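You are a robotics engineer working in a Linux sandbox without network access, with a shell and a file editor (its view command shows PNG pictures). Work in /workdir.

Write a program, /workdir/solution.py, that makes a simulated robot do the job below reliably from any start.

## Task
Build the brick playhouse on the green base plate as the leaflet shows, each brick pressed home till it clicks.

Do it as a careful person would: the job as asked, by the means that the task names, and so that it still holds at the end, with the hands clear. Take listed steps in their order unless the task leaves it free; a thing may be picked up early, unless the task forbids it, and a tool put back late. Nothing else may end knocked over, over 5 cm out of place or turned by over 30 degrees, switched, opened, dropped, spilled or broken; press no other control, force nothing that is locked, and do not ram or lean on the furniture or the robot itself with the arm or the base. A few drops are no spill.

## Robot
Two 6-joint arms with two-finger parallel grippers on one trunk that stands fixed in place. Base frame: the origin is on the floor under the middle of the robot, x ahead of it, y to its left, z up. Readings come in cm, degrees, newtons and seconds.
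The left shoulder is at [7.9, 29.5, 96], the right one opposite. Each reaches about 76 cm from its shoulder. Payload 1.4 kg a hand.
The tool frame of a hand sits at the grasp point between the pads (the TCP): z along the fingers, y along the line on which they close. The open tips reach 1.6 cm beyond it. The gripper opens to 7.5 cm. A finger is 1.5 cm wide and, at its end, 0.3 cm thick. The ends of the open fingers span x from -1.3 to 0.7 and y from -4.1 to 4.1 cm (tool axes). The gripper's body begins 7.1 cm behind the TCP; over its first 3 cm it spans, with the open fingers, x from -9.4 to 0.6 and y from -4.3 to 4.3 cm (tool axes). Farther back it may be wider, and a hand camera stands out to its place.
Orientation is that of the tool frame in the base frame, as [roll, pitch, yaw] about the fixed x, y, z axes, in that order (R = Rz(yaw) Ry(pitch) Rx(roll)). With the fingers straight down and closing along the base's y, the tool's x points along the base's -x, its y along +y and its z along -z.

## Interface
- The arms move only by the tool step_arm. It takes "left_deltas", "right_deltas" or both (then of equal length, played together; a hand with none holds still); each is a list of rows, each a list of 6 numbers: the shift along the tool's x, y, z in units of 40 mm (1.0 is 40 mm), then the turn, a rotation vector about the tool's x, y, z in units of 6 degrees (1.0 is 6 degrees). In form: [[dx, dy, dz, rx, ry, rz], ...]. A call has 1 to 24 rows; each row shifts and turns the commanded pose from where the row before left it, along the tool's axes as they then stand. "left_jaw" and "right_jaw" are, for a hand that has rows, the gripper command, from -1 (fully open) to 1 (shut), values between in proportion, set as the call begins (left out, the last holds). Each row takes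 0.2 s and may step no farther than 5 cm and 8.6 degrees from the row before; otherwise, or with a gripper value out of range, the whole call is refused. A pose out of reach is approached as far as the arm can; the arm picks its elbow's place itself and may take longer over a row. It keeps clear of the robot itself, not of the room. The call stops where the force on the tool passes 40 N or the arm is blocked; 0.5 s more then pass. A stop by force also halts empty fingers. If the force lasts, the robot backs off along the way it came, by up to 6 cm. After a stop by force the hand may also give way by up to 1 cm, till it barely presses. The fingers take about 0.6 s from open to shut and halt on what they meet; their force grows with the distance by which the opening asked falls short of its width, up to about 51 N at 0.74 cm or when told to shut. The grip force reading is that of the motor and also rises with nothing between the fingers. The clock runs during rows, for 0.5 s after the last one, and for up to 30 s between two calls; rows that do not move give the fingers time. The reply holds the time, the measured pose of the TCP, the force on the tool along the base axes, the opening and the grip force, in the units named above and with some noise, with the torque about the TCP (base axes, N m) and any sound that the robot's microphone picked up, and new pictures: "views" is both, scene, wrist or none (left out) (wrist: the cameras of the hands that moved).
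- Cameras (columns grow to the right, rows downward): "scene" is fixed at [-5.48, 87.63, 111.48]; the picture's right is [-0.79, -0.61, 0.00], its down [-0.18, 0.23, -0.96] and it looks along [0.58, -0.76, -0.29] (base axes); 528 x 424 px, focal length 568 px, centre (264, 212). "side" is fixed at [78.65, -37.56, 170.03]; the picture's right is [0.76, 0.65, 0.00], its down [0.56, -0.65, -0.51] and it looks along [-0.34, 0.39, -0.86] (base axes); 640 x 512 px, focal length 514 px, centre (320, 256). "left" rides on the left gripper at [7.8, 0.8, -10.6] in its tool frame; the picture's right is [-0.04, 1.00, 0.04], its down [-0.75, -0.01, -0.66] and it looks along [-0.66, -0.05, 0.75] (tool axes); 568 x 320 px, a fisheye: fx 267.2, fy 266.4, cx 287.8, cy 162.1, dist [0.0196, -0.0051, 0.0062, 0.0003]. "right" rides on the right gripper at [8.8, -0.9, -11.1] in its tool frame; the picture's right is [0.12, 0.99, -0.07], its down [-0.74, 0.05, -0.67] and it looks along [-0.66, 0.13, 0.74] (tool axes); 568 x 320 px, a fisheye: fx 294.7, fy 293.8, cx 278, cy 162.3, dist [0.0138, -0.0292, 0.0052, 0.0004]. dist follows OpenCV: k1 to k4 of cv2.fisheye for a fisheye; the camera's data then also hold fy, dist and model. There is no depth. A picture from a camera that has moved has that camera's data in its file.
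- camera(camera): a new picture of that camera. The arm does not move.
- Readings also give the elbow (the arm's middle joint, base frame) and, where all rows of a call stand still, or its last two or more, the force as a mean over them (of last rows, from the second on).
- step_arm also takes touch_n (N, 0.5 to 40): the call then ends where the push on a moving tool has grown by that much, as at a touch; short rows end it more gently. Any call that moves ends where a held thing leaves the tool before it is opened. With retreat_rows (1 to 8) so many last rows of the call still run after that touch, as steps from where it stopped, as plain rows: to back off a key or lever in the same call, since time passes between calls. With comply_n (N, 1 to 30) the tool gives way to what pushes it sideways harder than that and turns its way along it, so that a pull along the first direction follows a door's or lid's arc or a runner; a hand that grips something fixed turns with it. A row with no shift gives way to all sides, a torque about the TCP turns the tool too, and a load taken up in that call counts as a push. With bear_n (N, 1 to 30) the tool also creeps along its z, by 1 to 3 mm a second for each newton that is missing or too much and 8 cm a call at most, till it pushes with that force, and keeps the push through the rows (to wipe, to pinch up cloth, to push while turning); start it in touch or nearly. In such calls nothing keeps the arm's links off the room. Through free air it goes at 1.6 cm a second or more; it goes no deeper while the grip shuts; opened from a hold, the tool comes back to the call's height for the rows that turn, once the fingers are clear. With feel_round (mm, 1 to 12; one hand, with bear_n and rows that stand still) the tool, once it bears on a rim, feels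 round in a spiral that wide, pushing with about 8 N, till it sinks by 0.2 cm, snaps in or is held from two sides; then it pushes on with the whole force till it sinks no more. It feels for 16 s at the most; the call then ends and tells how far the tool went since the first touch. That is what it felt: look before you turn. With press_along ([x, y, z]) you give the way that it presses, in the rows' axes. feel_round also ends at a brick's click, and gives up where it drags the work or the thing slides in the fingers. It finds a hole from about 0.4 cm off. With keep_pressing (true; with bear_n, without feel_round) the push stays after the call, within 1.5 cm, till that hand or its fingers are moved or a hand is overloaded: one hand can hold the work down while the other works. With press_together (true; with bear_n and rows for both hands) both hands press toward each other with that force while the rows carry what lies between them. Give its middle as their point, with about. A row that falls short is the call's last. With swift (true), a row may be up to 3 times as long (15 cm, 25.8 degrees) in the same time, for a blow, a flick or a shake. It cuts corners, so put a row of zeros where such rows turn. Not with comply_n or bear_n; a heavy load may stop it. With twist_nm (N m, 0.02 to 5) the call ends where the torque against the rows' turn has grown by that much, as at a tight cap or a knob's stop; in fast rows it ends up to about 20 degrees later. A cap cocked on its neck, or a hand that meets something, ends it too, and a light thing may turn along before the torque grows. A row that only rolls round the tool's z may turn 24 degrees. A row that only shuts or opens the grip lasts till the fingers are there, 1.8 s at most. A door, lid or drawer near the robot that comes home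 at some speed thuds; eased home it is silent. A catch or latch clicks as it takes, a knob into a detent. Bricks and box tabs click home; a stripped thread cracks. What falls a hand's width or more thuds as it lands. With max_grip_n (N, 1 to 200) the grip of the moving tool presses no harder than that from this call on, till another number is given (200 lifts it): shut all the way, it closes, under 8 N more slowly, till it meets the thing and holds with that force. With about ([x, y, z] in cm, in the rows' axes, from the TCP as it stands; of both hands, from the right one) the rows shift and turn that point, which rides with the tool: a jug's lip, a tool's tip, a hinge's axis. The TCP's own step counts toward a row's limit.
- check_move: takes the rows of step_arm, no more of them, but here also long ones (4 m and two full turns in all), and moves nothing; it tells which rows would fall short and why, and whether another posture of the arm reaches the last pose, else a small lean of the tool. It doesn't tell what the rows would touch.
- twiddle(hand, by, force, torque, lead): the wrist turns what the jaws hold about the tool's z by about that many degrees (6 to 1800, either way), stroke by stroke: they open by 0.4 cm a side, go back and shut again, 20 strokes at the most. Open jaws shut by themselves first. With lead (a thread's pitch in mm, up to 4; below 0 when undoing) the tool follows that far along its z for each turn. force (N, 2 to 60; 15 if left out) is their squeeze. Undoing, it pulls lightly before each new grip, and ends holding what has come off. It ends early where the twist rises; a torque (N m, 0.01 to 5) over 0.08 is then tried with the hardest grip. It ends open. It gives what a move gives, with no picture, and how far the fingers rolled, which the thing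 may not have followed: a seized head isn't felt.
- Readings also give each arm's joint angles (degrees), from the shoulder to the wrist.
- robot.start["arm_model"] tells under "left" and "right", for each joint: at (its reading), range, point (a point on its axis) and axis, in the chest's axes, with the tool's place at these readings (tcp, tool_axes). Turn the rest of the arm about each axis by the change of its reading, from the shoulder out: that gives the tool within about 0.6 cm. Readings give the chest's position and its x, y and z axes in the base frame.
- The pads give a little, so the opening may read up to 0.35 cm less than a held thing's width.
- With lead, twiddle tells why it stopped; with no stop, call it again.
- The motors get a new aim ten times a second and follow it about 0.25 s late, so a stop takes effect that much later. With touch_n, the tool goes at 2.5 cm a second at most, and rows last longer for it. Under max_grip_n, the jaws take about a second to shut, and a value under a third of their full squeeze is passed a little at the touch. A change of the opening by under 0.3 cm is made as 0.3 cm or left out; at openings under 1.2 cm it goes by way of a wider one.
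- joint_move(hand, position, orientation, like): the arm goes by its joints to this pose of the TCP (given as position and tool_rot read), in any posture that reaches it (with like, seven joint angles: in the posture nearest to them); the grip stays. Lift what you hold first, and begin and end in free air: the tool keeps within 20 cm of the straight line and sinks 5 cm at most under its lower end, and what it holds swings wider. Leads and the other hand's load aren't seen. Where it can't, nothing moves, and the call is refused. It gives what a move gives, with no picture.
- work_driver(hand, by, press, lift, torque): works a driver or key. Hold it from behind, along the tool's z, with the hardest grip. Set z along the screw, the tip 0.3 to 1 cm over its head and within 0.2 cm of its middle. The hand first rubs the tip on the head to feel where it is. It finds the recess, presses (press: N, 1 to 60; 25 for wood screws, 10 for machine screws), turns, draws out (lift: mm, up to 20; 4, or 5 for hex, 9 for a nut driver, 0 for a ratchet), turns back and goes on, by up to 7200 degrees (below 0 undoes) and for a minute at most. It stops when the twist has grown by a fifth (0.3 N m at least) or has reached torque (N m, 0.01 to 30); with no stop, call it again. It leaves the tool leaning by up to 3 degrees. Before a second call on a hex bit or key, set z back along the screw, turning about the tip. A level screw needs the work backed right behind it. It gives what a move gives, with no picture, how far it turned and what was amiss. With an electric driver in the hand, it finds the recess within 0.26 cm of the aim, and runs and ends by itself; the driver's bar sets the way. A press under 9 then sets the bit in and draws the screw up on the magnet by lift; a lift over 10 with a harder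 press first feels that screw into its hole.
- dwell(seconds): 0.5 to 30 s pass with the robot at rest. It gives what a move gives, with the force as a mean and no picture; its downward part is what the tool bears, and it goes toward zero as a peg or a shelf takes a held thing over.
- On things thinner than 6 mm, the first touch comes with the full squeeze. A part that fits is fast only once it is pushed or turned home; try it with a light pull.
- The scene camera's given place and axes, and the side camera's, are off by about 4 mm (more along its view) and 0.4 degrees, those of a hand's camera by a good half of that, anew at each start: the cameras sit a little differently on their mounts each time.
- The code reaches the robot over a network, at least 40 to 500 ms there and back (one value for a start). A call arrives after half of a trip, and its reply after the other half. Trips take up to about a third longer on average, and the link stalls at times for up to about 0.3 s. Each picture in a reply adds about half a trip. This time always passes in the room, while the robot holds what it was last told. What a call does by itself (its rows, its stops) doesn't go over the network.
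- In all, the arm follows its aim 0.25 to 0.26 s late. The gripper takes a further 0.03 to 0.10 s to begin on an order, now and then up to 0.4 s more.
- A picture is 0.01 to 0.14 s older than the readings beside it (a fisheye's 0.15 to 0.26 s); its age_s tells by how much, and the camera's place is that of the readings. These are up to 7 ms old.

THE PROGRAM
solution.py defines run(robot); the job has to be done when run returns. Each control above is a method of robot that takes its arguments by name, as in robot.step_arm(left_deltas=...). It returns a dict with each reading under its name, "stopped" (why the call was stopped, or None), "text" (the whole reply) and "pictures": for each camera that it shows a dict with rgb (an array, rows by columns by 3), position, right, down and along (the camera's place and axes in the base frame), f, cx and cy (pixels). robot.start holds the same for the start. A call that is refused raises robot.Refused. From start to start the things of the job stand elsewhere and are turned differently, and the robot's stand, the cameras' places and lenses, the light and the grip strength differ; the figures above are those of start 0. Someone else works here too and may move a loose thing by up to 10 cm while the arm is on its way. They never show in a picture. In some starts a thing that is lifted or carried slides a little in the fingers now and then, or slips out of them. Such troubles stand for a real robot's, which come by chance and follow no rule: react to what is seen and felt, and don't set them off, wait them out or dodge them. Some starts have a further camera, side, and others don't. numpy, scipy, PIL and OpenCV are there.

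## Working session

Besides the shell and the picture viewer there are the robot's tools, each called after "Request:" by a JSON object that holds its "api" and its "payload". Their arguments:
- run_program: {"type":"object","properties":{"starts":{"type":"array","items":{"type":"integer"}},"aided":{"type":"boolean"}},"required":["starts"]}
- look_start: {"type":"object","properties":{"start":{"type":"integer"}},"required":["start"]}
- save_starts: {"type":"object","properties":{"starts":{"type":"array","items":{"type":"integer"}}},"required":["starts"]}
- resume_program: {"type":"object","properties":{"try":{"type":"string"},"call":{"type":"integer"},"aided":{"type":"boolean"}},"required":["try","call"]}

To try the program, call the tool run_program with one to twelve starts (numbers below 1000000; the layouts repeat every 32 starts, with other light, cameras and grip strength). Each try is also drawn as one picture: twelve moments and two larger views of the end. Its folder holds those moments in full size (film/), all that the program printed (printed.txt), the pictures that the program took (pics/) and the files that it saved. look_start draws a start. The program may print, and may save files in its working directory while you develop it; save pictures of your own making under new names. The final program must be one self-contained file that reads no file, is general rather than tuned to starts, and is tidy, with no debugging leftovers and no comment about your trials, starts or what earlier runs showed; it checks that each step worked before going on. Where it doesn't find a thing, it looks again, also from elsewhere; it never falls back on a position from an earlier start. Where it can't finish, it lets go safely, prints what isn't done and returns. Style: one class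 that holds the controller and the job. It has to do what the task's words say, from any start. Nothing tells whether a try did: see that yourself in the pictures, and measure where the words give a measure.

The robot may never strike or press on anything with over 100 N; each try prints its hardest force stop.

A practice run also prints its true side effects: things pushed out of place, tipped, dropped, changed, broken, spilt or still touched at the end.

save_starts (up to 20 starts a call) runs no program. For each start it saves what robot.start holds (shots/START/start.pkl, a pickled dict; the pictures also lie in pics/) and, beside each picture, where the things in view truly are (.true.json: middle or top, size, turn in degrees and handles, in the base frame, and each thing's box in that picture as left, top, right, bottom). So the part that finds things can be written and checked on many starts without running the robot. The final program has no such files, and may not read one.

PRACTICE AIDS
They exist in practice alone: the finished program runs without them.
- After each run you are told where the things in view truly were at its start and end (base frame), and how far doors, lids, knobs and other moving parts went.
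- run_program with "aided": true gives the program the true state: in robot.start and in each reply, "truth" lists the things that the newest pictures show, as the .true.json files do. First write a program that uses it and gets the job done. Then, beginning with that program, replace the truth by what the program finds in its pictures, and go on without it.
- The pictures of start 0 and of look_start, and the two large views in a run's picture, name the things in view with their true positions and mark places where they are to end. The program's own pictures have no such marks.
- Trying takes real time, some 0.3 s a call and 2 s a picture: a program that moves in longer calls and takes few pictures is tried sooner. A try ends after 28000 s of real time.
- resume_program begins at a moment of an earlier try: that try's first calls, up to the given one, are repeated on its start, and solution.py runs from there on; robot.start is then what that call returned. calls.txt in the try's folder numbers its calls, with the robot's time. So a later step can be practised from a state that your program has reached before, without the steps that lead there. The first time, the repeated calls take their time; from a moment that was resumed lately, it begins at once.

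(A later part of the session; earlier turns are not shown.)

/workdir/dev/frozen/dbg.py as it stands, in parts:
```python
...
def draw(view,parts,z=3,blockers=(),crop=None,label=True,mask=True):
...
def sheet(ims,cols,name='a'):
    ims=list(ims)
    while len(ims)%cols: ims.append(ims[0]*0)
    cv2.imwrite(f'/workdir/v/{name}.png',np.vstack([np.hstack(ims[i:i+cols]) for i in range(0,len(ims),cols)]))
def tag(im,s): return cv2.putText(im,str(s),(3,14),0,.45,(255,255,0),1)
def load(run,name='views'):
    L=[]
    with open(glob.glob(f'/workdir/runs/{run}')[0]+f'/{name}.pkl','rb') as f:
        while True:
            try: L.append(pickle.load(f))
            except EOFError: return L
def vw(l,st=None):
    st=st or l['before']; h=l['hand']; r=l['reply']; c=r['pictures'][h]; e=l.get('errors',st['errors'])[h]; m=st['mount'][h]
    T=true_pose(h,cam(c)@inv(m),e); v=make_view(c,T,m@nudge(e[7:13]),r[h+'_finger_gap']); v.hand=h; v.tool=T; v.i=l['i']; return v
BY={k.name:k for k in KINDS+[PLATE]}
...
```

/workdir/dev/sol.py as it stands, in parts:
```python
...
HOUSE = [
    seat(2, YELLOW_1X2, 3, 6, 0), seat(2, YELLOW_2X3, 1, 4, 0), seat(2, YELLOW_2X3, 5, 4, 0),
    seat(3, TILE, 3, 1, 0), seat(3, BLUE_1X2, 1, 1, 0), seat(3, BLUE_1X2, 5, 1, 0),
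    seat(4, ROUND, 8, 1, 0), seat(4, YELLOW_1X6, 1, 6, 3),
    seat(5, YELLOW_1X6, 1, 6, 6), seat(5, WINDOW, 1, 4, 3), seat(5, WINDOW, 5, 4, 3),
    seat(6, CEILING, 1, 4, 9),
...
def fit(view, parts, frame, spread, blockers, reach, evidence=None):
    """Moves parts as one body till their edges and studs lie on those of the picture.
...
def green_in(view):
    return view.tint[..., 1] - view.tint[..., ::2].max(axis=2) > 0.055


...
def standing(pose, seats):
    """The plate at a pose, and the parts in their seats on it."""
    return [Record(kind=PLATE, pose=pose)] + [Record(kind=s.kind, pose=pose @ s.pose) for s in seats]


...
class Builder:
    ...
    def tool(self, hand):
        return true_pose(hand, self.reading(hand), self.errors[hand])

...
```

```bash
cd /workdir; ./lg 021_start5 "held sc|seat \[|grip|heard|pick" | cut -c1-110; tail -5 runs/021_start5/tb.txt; ./lg 021_start5 "xxx" | tail -32| cut -c1-150
```

```text
[39|17] survey {'white 3x6 plate': 1, 'white window': 1} [.52 .56 .78 .79] mat [15.87 41.55]
[39|17] === 0 step 1 t 108.7 cpu 10 min 1.4
[39|17] site [41.99 5.08] 89 -> [41.99 5.08] 89 [ 9.42 14.22 9.42] 0
[39|17] === 0 yellow 1x2 brick t 108.7 cpu 11 min 1.4
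[56|21] engaged ['click'] slant 1
[60|22] HOME ['click'] 1
[60|22] === 1 yellow 2x3 brick t 156.2 cpu 13 min 2.5
[76|27] engaged ['click'] slant 1
[80|28] HOME ['click'] 1
[80|28] === 2 yellow 2x3 brick t 194.5 cpu 15 min 3.3
[99|32] engaged ['click'] slant 11
[103|33] HOME ['click'] 1
[103|33] === 3 grey tile t 241.2 cpu 18 min 4.5
[119|37] engaged [] slant 11
[128|39] HOME ['click'] 6
[128|39] === 4 blue 1x2 brick t 288.4 cpu 20 min 5.9
[148|43] engaged ['click'] slant 11
[152|44] HOME ['click'] 1
[152|44] === 5 blue 1x2 brick t 337.4 cpu 22 min 6.9
[164|48] engaged ['click'] slant 1
[168|49] HOME ['click'] 1
[168|49] === 6 red round brick t 371.5 cpu 24 min 7.7
[177|51] put down [28.71 8.01 74.42] lean 0
[201|56] engaged ['click'] slant 0
[205|57] HOME ['click'] 1
[205|57] === 7 yellow 1x6 brick t 449.4 cpu 27 min 9.1
[227|69] engaged ['click'] slant 1
[231|70] HOME ['click'] 1
[231|70] === 8 yellow 1x6 brick t 521.5 cpu 32 min 11.1
[247|74] engaged ['click'] slant 0
[251|75] HOME ['click'] 1
[251|75] === 9 white window t 557.7 cpu 34 min 11.9
[265|79] engaged ['click', 'pop'] slant 0
[274|81] HOME ['click', 'pop', 'click', 'pop', 'click'] 6
[274|81] === 10 white window t 605.3 cpu 36 min 13.0
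[295|85] engaged ['click'] slant 0
[299|86] HOME ['click'] 1
[299|86] === 11 white 3x6 plate t 650.5 cpu 37 min 13.8
[316|91] engaged [] slant 1
[330|94] HOME ['click'] 11
[330|94] === 12 yellow 2x3 brick t 712.6 cpu 40 min 15.2
[345|99] engaged [] slant 1
[354|101] HOME ['click'] 6
[354|101] === 13 orange slope t 756.6 cpu 41 min 16.2
step 7: the base plate is not where it was; trying again
step 7: the base plate is not where it was; trying again
step 7: the base plate is not where it was; trying again
step 7: the base plate is not where it was; trying again
step 7: the base plate is not where it was; trying again
EXC KeyboardInterrupt()
[406|119] END built 13 t 907.8 cpu 47
    ~~~~~~~~~~~~^^
  File "/workdir/dev/frozen/wrap.py", line 48, in recover
    if s.troubles>MAXT or os.path.exists('/workdir/dev/STOP'): raise KeyboardInterrupt
                                                               ^^^^^^^^^^^^^^^^^^^^^^^
KeyboardInterrupt
[316|91] engaged [] slant 1
[328|93] heard click
[330|94] HOME ['click'] 11
[330|94] === 12 yellow 2x3 brick t 712.6 cpu 40 min 15.2
[330|94] pick yellow 2x3 brick [30.22 -4.88 75.11] lean 0 sc .84
[337|95] grip left sc .90 slant 0 miss [ .07 .02 -.09] {'left': .0, 'right': .18}
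[340|96] held sc .81 [-.05 . .11 . -.02 -.01] gap 4.67
[342|97] held sc .76 [-.03 -. .03 -. -.15 . ] gap 4.67
[342|97] seat [ .22 -.5 2.62] aside [-.68 .19] rot [-.3 -.4 -.5] Fz .4
[344|98] held sc .75 [ .02 . -.02 -. . . ] gap 4.67
[344|98] seat [-. -.06 .25] aside [-.01 . ] rot [-. -. .2] Fz 3.0
[345|99] held sc .75 [ .01 . . -. .07 . ] gap 4.67
[345|99] seat [-.01 -.04 -.03] aside [.19 .02] rot [.6 .3 .1] Fz 18.9
[345|99] engaged [] slant 1
[352|100] heard click
[354|101] HOME ['click'] 6
[354|101] === 13 orange slope t 756.6 cpu 41 min 16.2
[354|101] pick orange slope [45.54 30.49 75.11] lean 0 sc .89
[360|102] grip left sc .90 slant 11 miss [.03 .03 .05] {'left': .0, 'right': .18}
[363|103] held sc .76 [-.01 .01 .07 -. -.3 -. ] gap 4.67
[365|104] held sc .82 [-. -.01 -.01 -. -.2 . ] gap 4.67
step 7: the base plate is not where it was; trying again
[376|108] held sc .81 [ .01 . -.01 -.01 -.16 . ] gap 4.67
step 7: the base plate is not where it was; trying again
[384|111] held sc .82 [-. -. . -. -.13 . ] gap 4.67
step 7: the base plate is not where it was; trying again
[395|115] held sc .83 [-. . . -.01 -.06 . ] gap 4.67
step 7: the base plate is not where it was; trying again
[406|119] held sc .83 [-. . .01 -. -.03 . ] gap 4.67
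step 7: the base plate is not where it was; trying again
EXC KeyboardInterrupt()
[406|119] END built 13 t 907.8 cpu 47
```

```bash
cd /workdir; ./lg 021_start14 "held sc|seat \[|grip|heard" | cut -c1-150; tail -12 runs/021_start14/tb.txt
```

```text
[36|16] survey {} [.72 .74 .77 .77] mat [15.9 41.52]
[36|16] === 0 step 1 t 89.5 cpu 11 min 1.2
[36|16] site [40.62 1.66] -11 -> [40.62 1.66] -11 [10.28 11.72 10.28] 0
[36|16] === 0 yellow 1x2 brick t 89.5 cpu 12 min 1.3
[36|16] pick yellow 1x2 brick [33.4 47.05 74.75] lean 0 sc .80
[54|22] engaged ['click'] slant 0
[58|23] HOME ['click'] 1
[58|23] === 1 yellow 2x3 brick t 146.6 cpu 14 min 2.7
[58|23] pick yellow 2x3 brick [42.59 41.61 75.73] lean 0 sc .88
[81|36] engaged ['click'] slant 0
[85|37] HOME ['click'] 1
[85|37] === 2 yellow 2x3 brick t 216.0 cpu 17 min 6.0
[85|37] pick yellow 2x3 brick [ 45.14 -28.67 75.6 ] lean 0 sc .90
[102|41] engaged ['click'] slant 11
[106|42] HOME ['click'] 1
[106|42] === 3 grey tile t 258.5 cpu 19 min 7.1
[106|42] pick grey tile [ 43.14 -41.75 74.46] lean 13 sc .74
[119|46] engaged [] slant 11
[128|48] HOME ['click'] 6
[128|48] === 4 blue 1x2 brick t 301.8 cpu 22 min 8.2
[128|48] pick blue 1x2 brick [54.07 14.73 75.8 ] lean 0 sc .85
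[147|55] engaged ['click'] slant 0
[151|56] HOME ['click'] 1
[151|56] === 5 blue 1x2 brick t 359.3 cpu 24 min 9.6
step 3: there is no way to bring the blue 1x2 brick to its seat; trying again
step 3: there is no way to bring the blue 1x2 brick to its seat; trying again
step 3: there is no way to bring the blue 1x2 brick to its seat; trying again
step 3: there is no way to bring the blue 1x2 brick to its seat; trying again
step 3: there is no way to bring the blue 1x2 brick to its seat; trying again
EXC KeyboardInterrupt()
[151|56] END built 5 t 359.3 cpu 25
    self.persist(f'step {place.step}', self.next_brick, place)
    ~~~~~~~~~~~~^^^^^^^^^^^^^^^^^^^^^^^^^^^^^^^^^^^^^^^^^^^^^^
  File "/workdir/dev/frozen/wrap.py", line 45, in persist
    s.save(); super().persist(name,step,*a)
              ~~~~~~~~~~~~~~~^^^^^^^^^^^^^^
  File "/workdir/dev/frozen/sol.py", line 1659, in persist
    self.recover()
    ~~~~~~~~~~~~^^
  File "/workdir/dev/frozen/wrap.py", line 48, in recover
    if s.troubles>MAXT or os.path.exists('/workdir/dev/STOP'): raise KeyboardInterrupt
                                                               ^^^^^^^^^^^^^^^^^^^^^^^
KeyboardInterrupt
```

```bash
cd /workdir; cat dev/src/c_vision.py dev/src/d_find.py
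```

```text
# ---------------------------------------------------------------- pictures

def make_view(lens, tool, mount, gap):
    """A picture of a hand's camera, which sits at mount in the tool frame."""
    rgb = lens['rgb'].astype(np.float32)
    smooth = cv2.GaussianBlur(rgb, (0, 0), 0.9) + 12
    light = smooth.sum(axis=2)
    view = Record(lens=lens, tool=tool, pose=tool @ mount, rgb=cv2.GaussianBlur(rgb, (0, 0), 0.6),
                  shade=np.log(rgb.sum(axis=2) + 30), light=light, tint=smooth / light[..., None])
    view.open = past_hand(view, gap)
    return view


def past_hand(view, gap):
    """The pixels that show neither the hand, with its fingers that far apart, nor the lens's dim rim."""
    shapes = finger_shapes(gap) + [PALM]
    hand = paint(view, [apply(view.tool, np.vstack([s, (s + s[:, None]).reshape(-1, 3) / 2])) for s in shapes])
    rows, columns = np.indices(hand.shape)
    hand |= np.hypot(columns - view.lens['cx'], rows - view.lens['cy']) > 1.05 * view.lens['f']
    return ndimage.binary_erosion(~hand, iterations=3)


def bend(lens, angle):
    return angle * np.polyval([*lens['dist'][::-1], 1], angle ** 2)


def project(view, points):
    lens, local = view.lens, (points - view.pose[:3, 3]) @ view.pose[:3, :3]
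    off_axis = np.hypot(local[..., 0], local[..., 1]) + 1e-9
    scale = bend(lens, np.minimum(np.arctan2(off_axis, local[..., 2]), 1.45)) / off_axis
    return local[..., :2] * scale[..., None] * (lens['f'], lens['fy']) + (lens['cx'], lens['cy'])


def rays(view, pixels):
    lens, angles = view.lens, np.linspace(0, 1.45, 100)
    flat = (np.asarray(pixels, float) - (lens['cx'], lens['cy'])) / (lens['f'], lens['fy'])
    angle = np.interp(norm(flat), bend(lens, angles), angles)[..., None]
    return np.concatenate([unit(flat) * np.sin(angle), np.cos(angle)], axis=-1) @ view.pose[:3, :3].T


def on_level(view, pixels, height):
    """Where the rays through pixels meet a level plane."""
    ray, eye = rays(view, pixels), view.pose[:3, 3]
    return eye + ray * (height - eye[2]) / np.minimum(ray[..., 2:], -0.02)


def pixels_per_cm(view, points):
    return view.lens['f'] / norm(points - view.pose[:3, 3])


def sample(image, pixels):
    """An image's values between its pixels, and zero outside it."""
    if not pixels.size:
        return np.zeros(pixels.shape[:-1] + image.shape[2:], np.float32)
    places = pixels.reshape(-1, pixels.shape[-2], 2).astype(np.float32)
    values = cv2.remap(image, places, None, cv2.INTER_LINEAR)
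    return values.reshape(pixels.shape[:-1] + image.shape[2:])


def fill(mask, pixels):
    cv2.fillConvexPoly(mask, cv2.convexHull(np.rint(pixels * 8).astype(np.int32)), 1, shift=3)
    return mask


def paint(view, shapes):
    """The pixels that convex shapes cover."""
    mask = np.zeros(view.light.shape, np.uint8)
    for corners in shapes:
        fill(mask, project(view, corners))
    return mask > 0


def silhouette(view, part):
    return paint(view, [apply(part.pose, part.kind.body.corners), *apply(part.pose, part.kind.stud_shapes)])


def in_sight(view, points, blockers, margin=0.1):
    """Which points are in the picture, hidden neither by the hand nor by the blockers."""
    eye, seen = view.pose[:3, 3], sample(view.open.view(np.uint8), project(view, points)) > 0
    if seen.any():
        centre = points.mean(axis=0)
        spread = norm(points - centre).max()
        for part in blockers:
            if norm(np.cross(middle_of(part) - eye, unit(centre - eye))) < spread + part.kind.hull.radius:
                local = apply(inv(part.pose), np.vstack([points, eye]))
                seen &= ~behind(part.kind.hull, local[:-1], local[-1], margin)
    return seen


# ---------------------------------------------------------------- fitting parts to a picture

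def visible_features(view, part, blockers):
    """A part's edge points with their directions and which of them outline it, and its stud tops."""
    kind, eye = part.kind, (inv(part.pose) @ view.pose)[:3, 3]
    points, along, first, second = np.moveaxis(kind.edges, 1, 0)
    to_eye = unit(eye - points)
    least, most = np.sort([(first * to_eye).sum(axis=1), (second * to_eye).sum(axis=1)], axis=0)
    outline = (least <= 0) & (most > 0)
    keep = outline | (least > 0.15) & ((first * second).sum(axis=1) < 0.9)
    along = along * np.sign((np.cross(along, first + second) * to_eye).sum(axis=1, keepdims=True))
    studs = kind.studs[unit(eye - kind.studs)[:, 2] > 0.35]
    if len(kind.studs) and eye[2] > kind.size[2]:
        for height in kind.size[2] + STUD_HEIGHT * np.array([0.4, 1]):
            passing = points + to_eye * (height - points[:, 2:]) / to_eye[:, 2:]
            keep &= norm((passing[:, None] - kind.studs)[..., :2]).min(axis=1) > STUD_RADIUS + 0.08
    points, along, studs = apply(part.pose, points[keep]), along[keep] @ part.pose[:3, :3].T, apply(part.pose, studs)
    seen, studs_seen = np.split(in_sight(view, np.vstack([points, studs]), blockers), [len(points)])
    return points[seen], along[seen], outline[keep][seen], studs[studs_seen]


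def peak_shift(before, at, after):
    """Where a parabola through three values has its top."""
    return np.clip((after - before) / (2 * np.maximum(2 * at - before - after, 1e-6)), -1, 1)


def find_edges(view, points, along, outline, evidence, reach):
    """Across each edge point, the best change of colour: its direction, distance in pixels and strength.

    On an outline, a change is preferred that has the part's colour on its inner side only.
    """
    pixels = project(view, points)
    tangent = unit(project(view, points + 0.05 * along) - pixels)
    outward = tangent[:, ::-1] * (1, -1)
    steps = np.arange(-np.ceil(2 * reach) - 4, np.ceil(2 * reach) + 5) / 2
    lines = pixels[:, None] + steps[:, None] * outward[:, None]
    colours = sum(sample(view.rgb, lines[:, 2:-2] + aside * tangent[:, None]) for aside in (-1, 0, 1)) / 3
    change = norm(colours[:, 2:] - colours[:, :-2])
    before, at, after = change[:, :-2], change[:, 1:-1], change[:, 2:]
    strength = at / (at + 2 + 0.035 * norm(colours[:, 2:-2])) * ((at >= before) & (at >= after))
    liking = strength ** 3 * np.exp(-0.5 * (steps[4:-4] / reach) ** 2)
    if evidence is not None:
        own = sample(evidence, lines)
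        ending = (own[:, :-8] - own[:, 8:]) / 2
        liking *= np.where(outline[:, None], 3 ** ending, 3 ** -np.abs(ending))
    best = np.arange(len(at)), liking.argmax(axis=1)
    distance = steps[4:-4][best[1]] + peak_shift(before[best], at[best], after[best]) / 2
    return outward, distance, strength[best]


STUD_CELL = 0.08


def stud_pattern():
    """A hollow stud from above: a light ring round a dark hole."""
    radius = np.hypot(*np.mgrid[-6:7, -6:7]) * STUD_CELL
    light, dark = np.exp(-((radius - 0.37) / 0.07) ** 2), 1 / (1 + np.exp((radius - 0.25) / 0.03))
    return (light / light.sum() - dark / dark.sum()).astype(np.float32)


STUD_PATTERN = stud_pattern()


def find_studs(view, studs, axes, reach):
    """Within reach of each stud top, the best match: its offset in pixels and its strength."""
    if not len(studs):
        return np.zeros((0, 2)), np.zeros(0)
    cells = int(np.ceil(reach / STUD_CELL))
    offsets = np.moveaxis(np.mgrid[-cells - 7:cells + 8, -cells - 7:cells + 8], 0, -1) * STUD_CELL
    patches = sample(view.shade, project(view, studs[:, None, None] + offsets @ axes))
    match = cv2.filter2D(np.vstack(patches), -1, STUD_PATTERN).reshape(patches.shape)
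    index = np.arange(len(studs))
    u, v = np.add(np.divmod(match[:, 7:-7, 7:-7].reshape(len(studs), -1).argmax(axis=1), 2 * cells + 1), 7)
    at = match[index, u, v]
    before = np.stack([match[index, u - 1, v], match[index, u, v - 1]], axis=1)
    after = np.stack([match[index, u + 1, v], match[index, u, v + 1]], axis=1)
    found = studs + (offsets[u, v] + STUD_CELL * peak_shift(before, at[:, None], after)) @ axes
    strength = np.maximum(at, 0) * (at >= np.maximum(before, after).max(axis=1))
    return project(view, found) - project(view, studs), strength / (strength + 0.07)


def fit(view, parts, frame, spread, blockers, reach, evidence=None):
    """Moves parts as one body till their edges and studs lie on those of the picture.

    spread tells how far the six numbers of that motion, in frame, are in doubt. Gives the motion
    and how well outlines, inner edges and studs agree afterwards, or None if too little is in sight.
    """
    features = [visible_features(view, part, [p for p in (*parts, *blockers) if p is not part])
                for part in parts]
    points, along, outline, studs = (np.concatenate(column) for column in zip(*features))
    if len(points) + len(studs) < 10:
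        return None
    model, count = np.vstack([points, studs]), len(points)
    scale, step = np.median(pixels_per_cm(view, model)), np.zeros(6)
    prior = np.diag(1 / np.square(spread))
    for window in np.geomspace(max(reach * scale, 2.5), 1.5, 4 + int(2 * reach)):
        motions = frame @ nudge(step + 0.01 * np.eye(7, 6)) @ inv(frame)
        moved = apply(motions, model)
        pixels = project(view, moved)
        slopes = np.moveaxis(pixels[:6] - pixels[6], 0, -1) / 0.01
        normal, distance, edge_strength = find_edges(view, moved[6, :count], along @ motions[6, :3, :3].T,
                                                     outline, evidence, window)
        offset, stud_strength = find_studs(view, moved[6, count:], (motions[6] @ parts[0].pose)[:3, :2].T,
                                           np.clip(window / scale, 0.15, 0.55))
        trust = np.where(outline, 1, 0.5 if window < 2 else 0.15) * edge_strength ** 2
        trust = np.concatenate([trust, np.repeat(stud_strength ** 2, 2) * (4 if window / scale < 0.6 else 0)])
        matrix = np.vstack([np.einsum('ni,nij->nj', normal, slopes[:count]), slopes[count:].reshape(-1, 6)])
        wanted = np.concatenate([distance, offset.ravel()]) + matrix @ step
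        for tolerance in (window, window / 2, window / 4, window / 4):
            weighted = matrix.T * trust / (1 + ((wanted - matrix @ step) / tolerance) ** 2) / 0.5 ** 2
            step = np.linalg.solve(weighted @ matrix + prior, weighted @ wanted)
    misses = wanted - matrix @ step
    edges = edge_strength * np.exp(-0.5 * (misses[:count] / 0.7) ** 2)
    return Record(motion=frame @ nudge(step) @ inv(frame), step=step, outline=edges[outline], inner=edges[~outline],
                  studs=stud_strength * np.exp(-0.5 * (norm(misses[count:].reshape(-1, 2)) / 0.9) ** 2))


# ---------------------------------------------------------------- finding the plate and the mat

def green_in(view):
    return view.tint[..., 1] - view.tint[..., ::2].max(axis=2) > 0.055


def dark_in(view):
    return (view.tint[..., 0] - view.tint[..., 2] < 0.05) & (view.light < 330)


def slide_onto(view, evidence, kind, poses, reach):
    """Slides each pose sideways to where its outline holds the most evidence; the best come first."""
    middles = apply(poses, kind.body.middle[None])[:, 0]
    cells_per_cm = min(4.5, 24 / kind.body.radius)
    centre, cell = project(view, middles[0]), pixels_per_cm(view, middles[0]) / cells_per_cm
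    corners = apply(poses, kind.body.corners)
    outlines, upper = (project(view, corners) - centre) / cell, corners[..., 2] > corners[..., 2].min() + 0.3
    half, slide = int(np.abs(outlines).max()) + 2, int(reach * cells_per_cm)
    steps = np.arange(-half - slide, half + slide + 1) * cell
    patch = sample(evidence, centre + np.stack(np.meshgrid(steps, steps), axis=-1))
    gains, offsets = [], []
    for outline, top in zip(outlines - 0.45 * unit(outlines) + half, upper):
        template = sum(fill(np.zeros((2 * half + 1,) * 2, np.float32), face) for face in (outline, outline[top])) / 2
        _, gain, _, at = cv2.minMaxLoc(cv2.matchTemplate(patch, template, cv2.TM_CCORR))
        gains.append(gain / cells_per_cm ** 2)
        offsets.append((np.array(at) - slide) * cell)
    moved = on_level(view, project(view, middles) + offsets, middles[:, 2:])
    order = np.argsort(gains)[::-1]
    return (shift(moved - middles) @ poses)[order], np.array(gains)[order]


def standing(pose, seats):
    """The plate at a pose, and the parts in their seats on it."""
    return [Record(kind=PLATE, pose=pose)] + [Record(kind=s.kind, pose=pose @ s.pose) for s in seats]


def fit_plate(view, pose, seats, spread, blockers, reach):
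    """The plate's pose near a guess, and the number of its studs that bear it out."""
    green, studs = green_in(view), 0
    evidence = (2 * green - 1).astype(np.float32)
    lattice = grid((np.arange(14) - 6.5) * PITCH, (np.arange(12) - 5.5) * PITCH, [FLAT])
    for _ in range(3):
        plate, *house = standing(pose, seats)
        result = fit(view, [plate], pose, spread, [*house, *blockers], reach, evidence)
        if result is None:
            break
        pose, reach = result.motion @ pose, 0.45
        places = apply(pose, lattice)
        seen = sample(evidence, project(view, places)) * in_sight(view, places, [*standing(pose, seats)[1:], *blockers])
        cover = np.lib.stride_tricks.sliding_window_view(seen.reshape(14, 12), (10, 8)).sum(axis=(2, 3))
        slips = grid(range(-2, 3), range(-2, 3), [0])
        slip = slips[(cover.ravel() - 1.5 * norm(slips)).argmax()]
        if not slip.any() and norm(result.step[:3]) < 0.4 and (result.studs > 0.25).sum() > 0.65 * len(result.studs):
            studs = (result.studs > 0.25).sum()
            break
        pose = pose @ shift(slip * PITCH)
    return pose, studs


def search_plate(view, level, yaw, seats, spread, blockers):
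    """Like fit_plate, but anywhere in the picture; of the plate's two ways round, the one nearer to yaw."""
    green = green_in(view)
    known = view.open & ~paint(view, [apply(part.pose, part.kind.hull.corners) for part in blockers])
    evidence = (np.where(green, 1, np.where(dark_in(view), -1, -0.3)) * known).astype(np.float32)
    _, _, stats, centres = cv2.connectedComponentsWithStats((green & known).view(np.uint8))
    best = None, 0
    for blob in 1 + np.argsort(-stats[1:, cv2.CC_STAT_AREA])[:2]:
        place = on_level(view, centres[blob], level)
        if stats[blob, cv2.CC_STAT_AREA] > 500 and pixels_per_cm(view, place) > 3.5:
            for reach in (8, 2):
                poses = shift(place) @ turn(Z, yaw + np.arange(-90, 90, 4))
                poses, _ = slide_onto(view, evidence, PLATE, poses, reach)
                place = poses[0, :3, 3]
            for pose in poses[:3]:
                best = max(best, fit_plate(view, pose, seats, spread, blockers, 1.5), key=lambda found: found[1])
                if best[1] >= 40:
                    return best
    return best


def mat_in(views, plate):
    """The dark rectangle that the plate lies on; its x points away from the robot."""
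    cell = 0.5
    places = np.stack(np.meshgrid(np.arange(8, 100, cell), np.arange(-80, 80, cell), plate[2, 3]), axis=-1)[:, :, 0]
    votes = np.zeros(places.shape[:2])
    for view in views:
        evidence = ((2 * (dark_in(view) | green_in(view)) - 1) * view.open).astype(np.float32)
        scale = pixels_per_cm(view, places)
        votes += sample(evidence, project(view, places)) * scale ** 2 * (scale > 4)
    dark = ndimage.binary_opening(ndimage.binary_fill_holes(votes > 0), np.ones((7, 7)))
    labels, _ = ndimage.label(dark | (outside(PLATE.body, apply(inv(plate), places + 0.3 * Z)) < 0))
    own = labels == labels.flat[norm(places - plate[:3, 3]).argmin()]
    centre, size, angle = cv2.minAreaRect(places[own][:, :2].astype(np.float32))
    quarters = round(angle / 90)
    return Record(pose=shift(*centre, plate[2, 3]) @ turn(Z, angle - 90 * quarters), half=np.roll(size, quarters) / 2)


def off_mat(mat, points):
    """How far points are beyond the mat's edge; below zero they are over it."""
    local = (points - mat.pose[:3, 3]) @ mat.pose[:3, :2]
    return np.maximum(np.abs(local[..., 0]) - mat.half[0], np.abs(local[..., 1]) - mat.half[1])


def off_leaflet(mat, points):
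    """How far points are from where the leaflet may stand, leaning back behind the mat."""
    x, y, z = np.moveaxis((points - mat.pose[:3, 3]) @ mat.pose[:3, :3], -1, 0)
    angle = np.radians(LEAFLET_LEAN)
    return np.maximum((mat.half[0] + 0.8 - x) * np.cos(angle) + z * np.sin(angle), np.abs(y) - 0.9 * mat.half[1])
```

```bash
cd /workdir; cat dev/src/e_bricks.py
```

```text
# ---------------------------------------------------------------- finding loose bricks

def palette_of(views, mat):
    """How the mat and the table look to one camera."""
    places = apply(mat.pose, grid(np.arange(-mat.half[0] - 5, mat.half[0]),
                                  np.arange(-mat.half[1] - 8, mat.half[1] + 8), [0]))
    beyond = off_mat(mat, places)
    on, off = (np.median(np.vstack([
        sample(np.dstack([view.tint, view.light]), project(view, own))[in_sight(view, own, [])] for view in views]),
        axis=0) for own in (places[beyond < -1.5], places[beyond > 2]))
    wood = off[:3] / on[:3]
    return Record(tint=on[:3], light=on[3], wood=(wood[0] - wood[2]) / wood.sum())


def colours_in(view, palette):
    """For each colour of brick, how much each pixel speaks for it (1) or against it (-1)."""
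    tint = view.tint / palette.tint
    red, green, blue = np.moveaxis(tint / tint.sum(axis=2, keepdims=True), 2, 0)
    warmth, green, light = red - blue, green - 1 / 3, np.log(view.light / palette.light)
    warm = (warmth - max(0.37, palette.wood + 0.1)) / 0.05
    signs = {'yellow': [warm, (green + 0.005) / 0.015],
             'orange': [warm, (0.02 - green) / 0.015, (green + 0.11) / 0.02],
             'red': [(warmth - 0.25) / 0.05, (-0.085 - green) / 0.03],
             'blue': [(-0.14 - warmth) / 0.05, (0.07 - green) / 0.03],
             'grey': [(min(0.15, 0.035 + palette.wood / 2) - warmth) / 0.02, (warmth + 0.06) / 0.02,
                      (0.03 - np.abs(green)) / 0.01, (light - 0.27) / 0.1]}
    colours = {colour: np.clip(np.min(terms, axis=0), -1, 1).astype(np.float32) for colour, terms in signs.items()}
    for evidence in colours.values():
        evidence[ndimage.binary_fill_holes(evidence > 0) & (evidence <= 0)] = 0.5
    return colours


def detail_at(view, points):
    """How well things at these points show: in pixels to the cm, and less where seen at a slant."""
    return pixels_per_cm(view, points) * np.clip(1.25 * unit(view.pose[:3, 3] - points)[..., 2], 0, 1)


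def supports(mat, house, eye, point, radius):
    """What a part of that radius, seen in line with a point, may lie on: surfaces, and if they are surely level."""
    floor = shift(*point[:2], mat.pose[2, 3])
    beyond = float(off_mat(mat, point))
    found = [floor] * (beyond < 1) + [up(-MAT_THICKNESS) @ floor] * (beyond > 0)
    level = not -1 < beyond < radius + 0.5
    if not level:
        downhill = unit(off_mat(mat, point + 0.1 * np.eye(3)) - beyond)
        found += [up(-0.4) @ floor @ turn(np.cross(Z, downhill), angle) for angle in (14, 28)]
    for part in house[::-1]:
        top = middle_of(part)[2] + part.kind.size[2] / 2 + STUD_HEIGHT
        over = eye + (point - eye) * (top + 0.7 - eye[2]) / (point[2] - eye[2])
        beside = float(outside(part.kind.body, apply(inv(part.pose), over[None] - (0.8 + STUD_HEIGHT) * Z))[0])
        if beside < radius:
            return found * (beside > 0) + [up(top - floor[2, 3]) @ floor, up(FLAT + STUD_HEIGHT) @ floor], False
    return found, level


def judge(view, part, result, evidence):
    """How well a fitted part explains the picture: about 0.8 where it is right."""
    inside = silhouette(view, part).view(np.uint8)
    width = 2 * int(0.2 * pixels_per_cm(view, middle_of(part))) + 7
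    around = cv2.dilate(inside, np.ones((width, width))) > cv2.dilate(inside, np.ones((5, 5)))
    own = evidence[inside > 0]
    filled, spilt = (own > 0).sum() / ((own != 0).sum() + 1), (evidence[around] > 0).sum() / (around.sum() + 1)
    studs = (result.studs.sum() + 0.3) / (len(result.studs) + 0.5)
    share = 0.4 if len(part.kind.studs) else 1
    edges = (result.outline.sum() + share * result.inner.sum()) / (len(result.outline) + share * len(result.inner) + 1)
    part.terms = np.array([edges, filled, spilt, studs])
    return 0.6 * edges + 0.22 * filled - 0.3 * spilt + 0.25 * studs


def fitted(view, kind, pose, axes, spread, evidence, blockers, rounds=2):
    """A part fitted from a pose that is in doubt by spread along and about the axes, with its score."""
    starts, found = [(pose, evidence, 0.45)], []
    if not len(kind.studs):
        # The sides of a tile may look like the mat, which makes its top pass for the whole of it.
        to_eye = unit(view.pose[:3, 3] - pose[:3, 3])
        starts += [(shift(step * to_eye * (1, 1, 0)) @ pose, None, 0.2) for step in (0, 0.3, 0.6)]
    for start, cue, reach in starts:
        part, moved = Record(kind=kind, pose=start), np.zeros(6)
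        for window in (reach, 0.2)[:rounds]:
            result = fit(view, [part], shift(middle_of(part) - axes[:3, 3]) @ axes, spread, blockers, window, cue)
            if result is None:
                break
            part.pose, moved = result.motion @ part.pose, moved + result.step
        else:
            part.score = judge(view, part, result, evidence) - 0.004 * norm(moved[2:5] / spread[2:5]) ** 2
            found.append(part)
    return max(found, key=lambda part: part.score, default=None)


def refine(view, kind, pose, level, evidence, blockers):
    """The loose part of a kind that fits the picture near a pose, or None."""
    spread = (0.7, 0.7, 0.25, 0.8, 0.8, 12) if level else (0.7, 0.7, 0.4, 10, 10, 12)
    part = fitted(view, kind, pose, np.eye(4), spread, evidence, blockers, 1 if level else 2)
    if part:
        part.level, part.score = level, part.score - 0.04 * (lean(part.pose) > 50)
        part.seen = in_sight(view, apply(part.pose, kind.edges[:, 0]), blockers, 0).mean()
        part.detail = detail_at(view, middle_of(part)) * part.seen ** 2
    return part


def between_pads(kind, pose):
    """A part's pose in the tool frame once the pads have turned it square to themselves and centred it."""
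    closing = pose[1, :3]
    face = np.eye(3)[np.abs(closing).argmax()] * closing
    if kind.shape == 'round' and not face[2]:
        face = closing * (1, 1, 0)
    axis, middle = np.cross(pose[:3, :3] @ unit(face), Y), apply(pose, kind.hull.middle[None])[0]
    return shift(middle * (1, 0, 1)) @ turn(unit(axis), np.degrees(np.arcsin(norm(axis)))) @ shift(-middle) @ pose


def fit_held(view, held, palette, house):
    """The held part as a picture shows it: where it was, unless another place between the pads is clearly better."""
    view = Record(**{**vars(view), 'open': past_hand(view, held.width + 0.7)})
    evidence = colours_in(view, palette)[held.kind.colour] * view.open
    for part in house[1:]:
        evidence[silhouette(view, part) & (evidence > 0) & (part.kind.colour == held.kind.colour)] = 0
    spin = 8 if held.kind.shape == 'round' else 0.05

    def fit_from(pose, doubt, handicap):
        part = fitted(view, held.kind, view.tool @ pose, view.tool, (doubt, 0.2, doubt, 0.05, 12 * doubt ** 1.5, spin),
                      evidence, house[1:], 1 + (doubt > 0.2)) or Record(score=0, pose=view.tool @ pose)
        return Record(score=part.score - handicap, pose=inv(view.tool) @ part.pose)

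    found = [fit_from(held.pose, held.doubt, 0), fit_from(held.pose, 0.5, 0.025)]
    if max(part.score for part in found) < held.score - 0.05:
        found += [fit_from(shift(x, 0, z + 1) @ turn(Y, pitch) @ up(-1) @ held.pose, 0.5, 0.04)
                  for x, z, pitch in grid((-0.7, 0, 0.7), (-0.3, 0.4), (-16, 0, 16))]
    return max(found, key=lambda part: part.score)


def identify(view, pixel, evidence, kinds, mat, house, blockers):
    """The part that best explains a patch of colour round a pixel, or None."""
    point, found = on_level(view, pixel, mat.pose[2, 3] + 0.7), []
    for downs in (slice(0, 1), slice(1, None)):
        guesses = []
        for kind in kinds:
            (surfaces, level), own = supports(mat, house, view.pose[:3, 3], point, kind.body.radius), []
            for surface, down in itertools.product(surfaces, kind.downs[downs]):
                if abs(down[2]) == 1 or lean(surface) < 1:
                    yaws = np.arange(0, 360 / (kind.symmetry if abs(down[2]) == 1 else 1), 36 / kind.body.radius)
                    poses = surface @ turn(Z, yaws) @ resting(kind, down)
                    middle = apply(poses[0], kind.body.middle[None])[0]
                    poses = shift(on_level(view, pixel, middle[2]) - middle) @ poses
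                    poses, gains = slide_onto(view, evidence[kind.colour], kind, poses, 0.85 * kind.body.radius)
                    other = np.argmax(poses[:, :3, :3].reshape(-1, 9) @ poses[0, :3, :3].ravel() < 2.7)
                    own += [Record(gain=gains[n], kind=kind, pose=poses[n], level=level) for n in {0, other}]
            guesses += sorted(own, key=lambda guess: -guess.gain)[:4]
        for guess in guesses:
            if guess.gain > max(0.55 * max(guess.gain for guess in guesses), 1.2):
                found.append(refine(view, guess.kind, guess.pose, guess.level, evidence[guess.kind.colour], blockers))
        found = [part for part in found if part]
        if any(part.score > 0.78 for part in found):
            break
    for part in sorted(found, key=lambda part: -part.score)[:3 * all(part.score < 0.72 for part in found)]:
        found += filter(None, [refine(view, part.kind, part.pose, False, evidence[part.kind.colour], blockers)])
    return max(found, key=lambda part: part.score, default=None)


def find_bricks(view, palette, mat, house, carried, known, kinds):
    """The loose parts as they are after this picture: the known ones checked, and new ones added."""
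    colours, kept, unseen = colours_in(view, palette), [], []
    places = on_level(view, np.moveaxis(np.indices(view.light.shape)[::-1], 0, -1), mat.pose[2, 3] + 0.7)
    scales, ahead = pixels_per_cm(view, places), (places - mat.pose[:3, 3]) @ mat.pose[:3, 0]
    wanted = (off_mat(mat, places) < 16) & (np.abs(ahead) < mat.half[0] + 6) & (detail_at(view, places) > 6.5)
    wanted &= off_leaflet(mat, places) > 1
    free = view.open & (off_leaflet(mat, places) > -0.5)

    def claim(part):
        free[cv2.dilate(silhouette(view, part).view(np.uint8), np.ones((3, 3))) > 0] = False

    fixed = house + carried
    for part in fixed[1:]:
        claim(part)
    for old in sorted(known, key=lambda part: -pixels_per_cm(view, middle_of(part))):
        seen = in_sight(view, apply(old.pose, old.kind.edges[:, 0]), fixed + kept, 0).mean()
        detail = detail_at(view, middle_of(old)) * seen ** 2
        if seen > 0.6 and detail > min(0.8 * old.detail, 10):
            new = refine(view, old.kind, old.pose, old.level, colours[old.kind.colour] * free, fixed + kept)
            if not new or new.score < 0.76 or detail > 1.4 * old.detail:
                unseen.append(old)
                continue
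            old = new
        kept.append(old)
        claim(old)
    for colour in sorted({kind.colour for kind in kinds}, reverse=True):
        tried = np.zeros_like(free)
        for _ in range(8):
            mask = cv2.morphologyEx(((colours[colour] > 0) & free).view(np.uint8), cv2.MORPH_CLOSE, np.ones((3, 3)))
            depth = cv2.distanceTransform(mask, cv2.DIST_L2, 3) / scales * (wanted & ~tried)
            _, deepest, _, pixel = cv2.minMaxLoc(depth)
            if deepest < 0.5:
                break
            family = ('yellow', 'orange') if colour in ('yellow', 'orange') else (colour,)
            part = identify(view, pixel, {name: colours[name] * free for name in family},
                            [kind for kind in kinds if kind.colour in family], mat, house, fixed + kept)
            tried |= norm(places - places[pixel[::-1]]) < 2.5
            if part and part.score > 0.5:
                claim(part)
                rivals = [p for p in kept if outside(p.kind.body, apply(inv(p.pose), middle_of(part)[None]))[0] < 0.3]
                apart = part_clearance(fixed[1:], middle_of(part)) > 0.2
                if apart and part.seen > 0.5 and all(part.score > p.score for p in rivals):
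                    kept = [p for p in kept if not any(p is rival for rival in rivals)] + [part]
    return kept
```

```bash
cd /workdir/dev; cat > t1.py <<'E'
from dbg import *
ims=[]
for r,idx in (('021_start5',(98,104,108)),('021_start12',(100,111,119,127,138,144))):
    L=load(r)
    for i in idx:
        l=L[i]; v=vw(l); st=l['before']; H=standing(l['plate'],HOUSE[:st['built']])
        im=draw(v,[],1.5,crop=(140,0,290,200)); ims.append(tag(im,f"{r[-2:]} {i} {l['hand']} studs {l['studs']}"))
sheet(ims,3)
E
python t1.py
```

```text
(no output)
```

View /workdir/v/a.png

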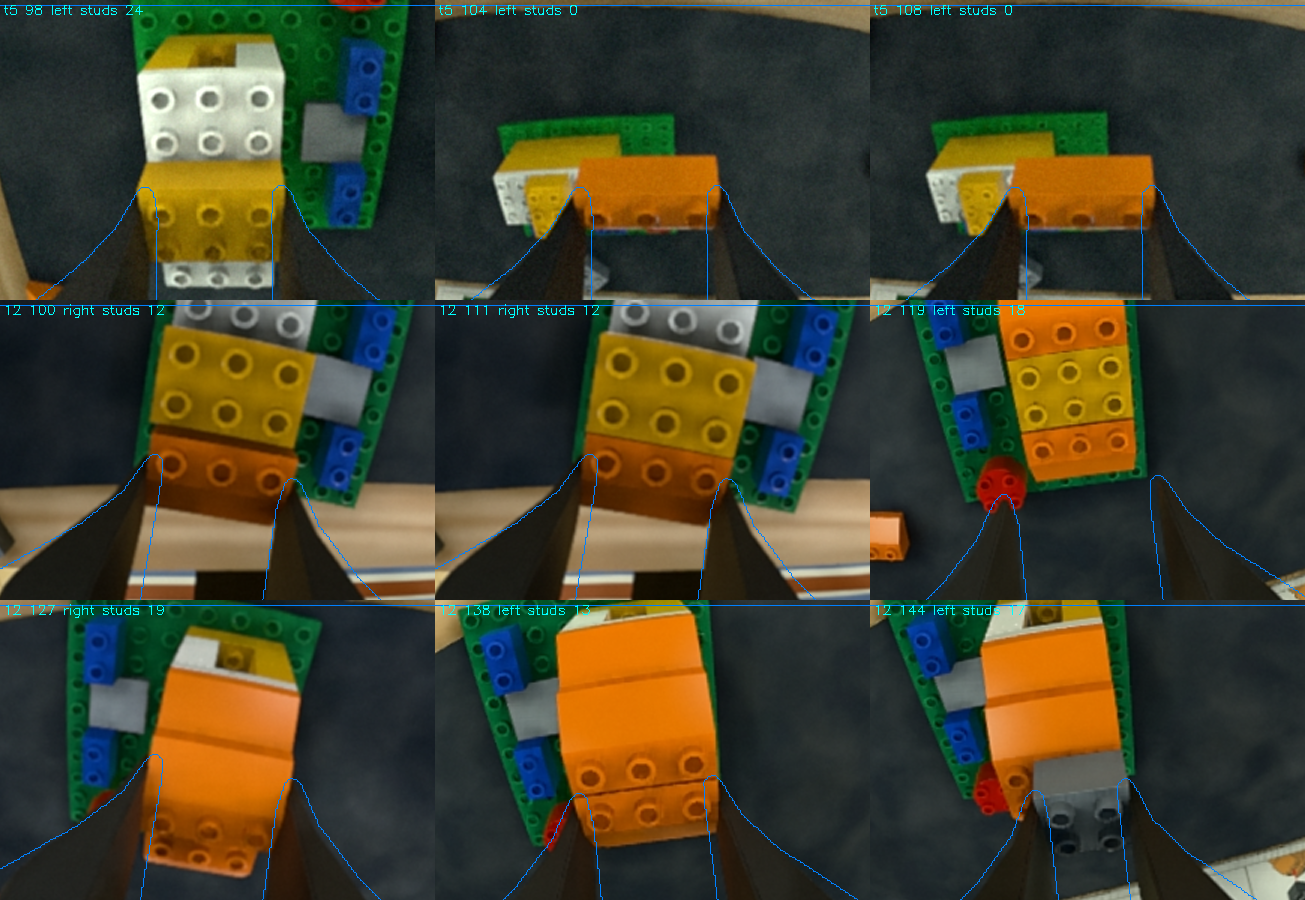

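```bash
cd /workdir/dev; cat > t1.py <<'E'
from dbg import *
ims=[]
for r,idx in (('021_start5',(103,107)),('021_start12',(120,))):
    L=load(r)
    for i in idx:
        l=L[i]; v=vw(l); st=l['before']; H=standing(l['plate'],HOUSE[:st['built']])
        held=[Record(kind=BY[st['held']['kind']],pose=v.tool@st['held']['pose'])] if st['held'] else []
        res=fit(v,H[:1],l['plate'],(.6,.6,.4,1,1,3),H[1:]+held,.55,(2*green_in(v)-1).astype('f4'))
        print(res and (res.step,res.studs))
        res=fit(v,H,l['plate'],(.6,.6,.4,1,1,3),held,.55)
        print(res and (res.step,res.studs,res.outline.mean(),len(res.outline)))
        im=draw(v,standing(res.motion@l['plate'],HOUSE[:st['built']]),1.5,held,crop=(140,0,290,200),label=False); ims.append(tag(im,f"{r[-2:]} {i} {l['hand']} studs {l['studs']}"))
sheet(ims,3)
E
python t1.py
```

```text
(array([-0.04, -0.17, -0.07,  0.29,  0.53,  0.1 ]), array([0.84, 0.81, 0.8 , 0.75, 0.71, 0.75, 0.81, 0.87]))
(array([-0.06, -0.18, -0.15, -0.28,  0.53,  0.3 ]), array([0.84, 0.81, 0.82, 0.73, 0.69, 0.76, 0.81, 0.87, 0.82, 0.82, 0.77, 0.8 , 0.85, 0.83, 0.74, 0.82, 0.86, 0.87, 0.88]), np.float64(0.7817367133755173), 125)
(array([ 0.01, -0.24, -0.14,  0.27,  0.85, -0.17]), array([0.85, 0.75, 0.86, 0.74, 0.86, 0.82, 0.81, 0.85]))
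(array([-0.02, -0.22, -0.14, -0.21,  0.44,  0.32]), array([0.81, 0.8 , 0.82, 0.78, 0.84, 0.74, 0.82, 0.65, 0.74, 0.82, 0.85, 0.83, 0.81, 0.8 , 0.76, 0.76, 0.84, 0.84, 0.84]), np.float64(0.781998330237362), 128)
(array([ 0.05,  0.1 , -0.19,  0.04, -0.27,  0.03]), array([0.86, 0.75, 0.84, 0.84, 0.79, 0.76, 0.86, 0.75, 0.79, 0.15, 0.75, 0.84]))
(array([ 0.05,  0.1 , -0.18,  0.09, -0.12,  0.  ]), array([0.87, 0.74, 0.84, 0.84, 0.79, 0.76, 0.86, 0.74, 0.79, 0.15, 0.73, 0.84, 0.81, 0.72, 0.82, 0.8 , 0.78, 0.81, 0.77, 0.86, 0.86, 0.86, 0.86, 0.84, 0.83, 0.83, 0.84, 0.85, 0.85, 0.79,
       0.86]), np.float64(0.7969120128362513), 192)
```

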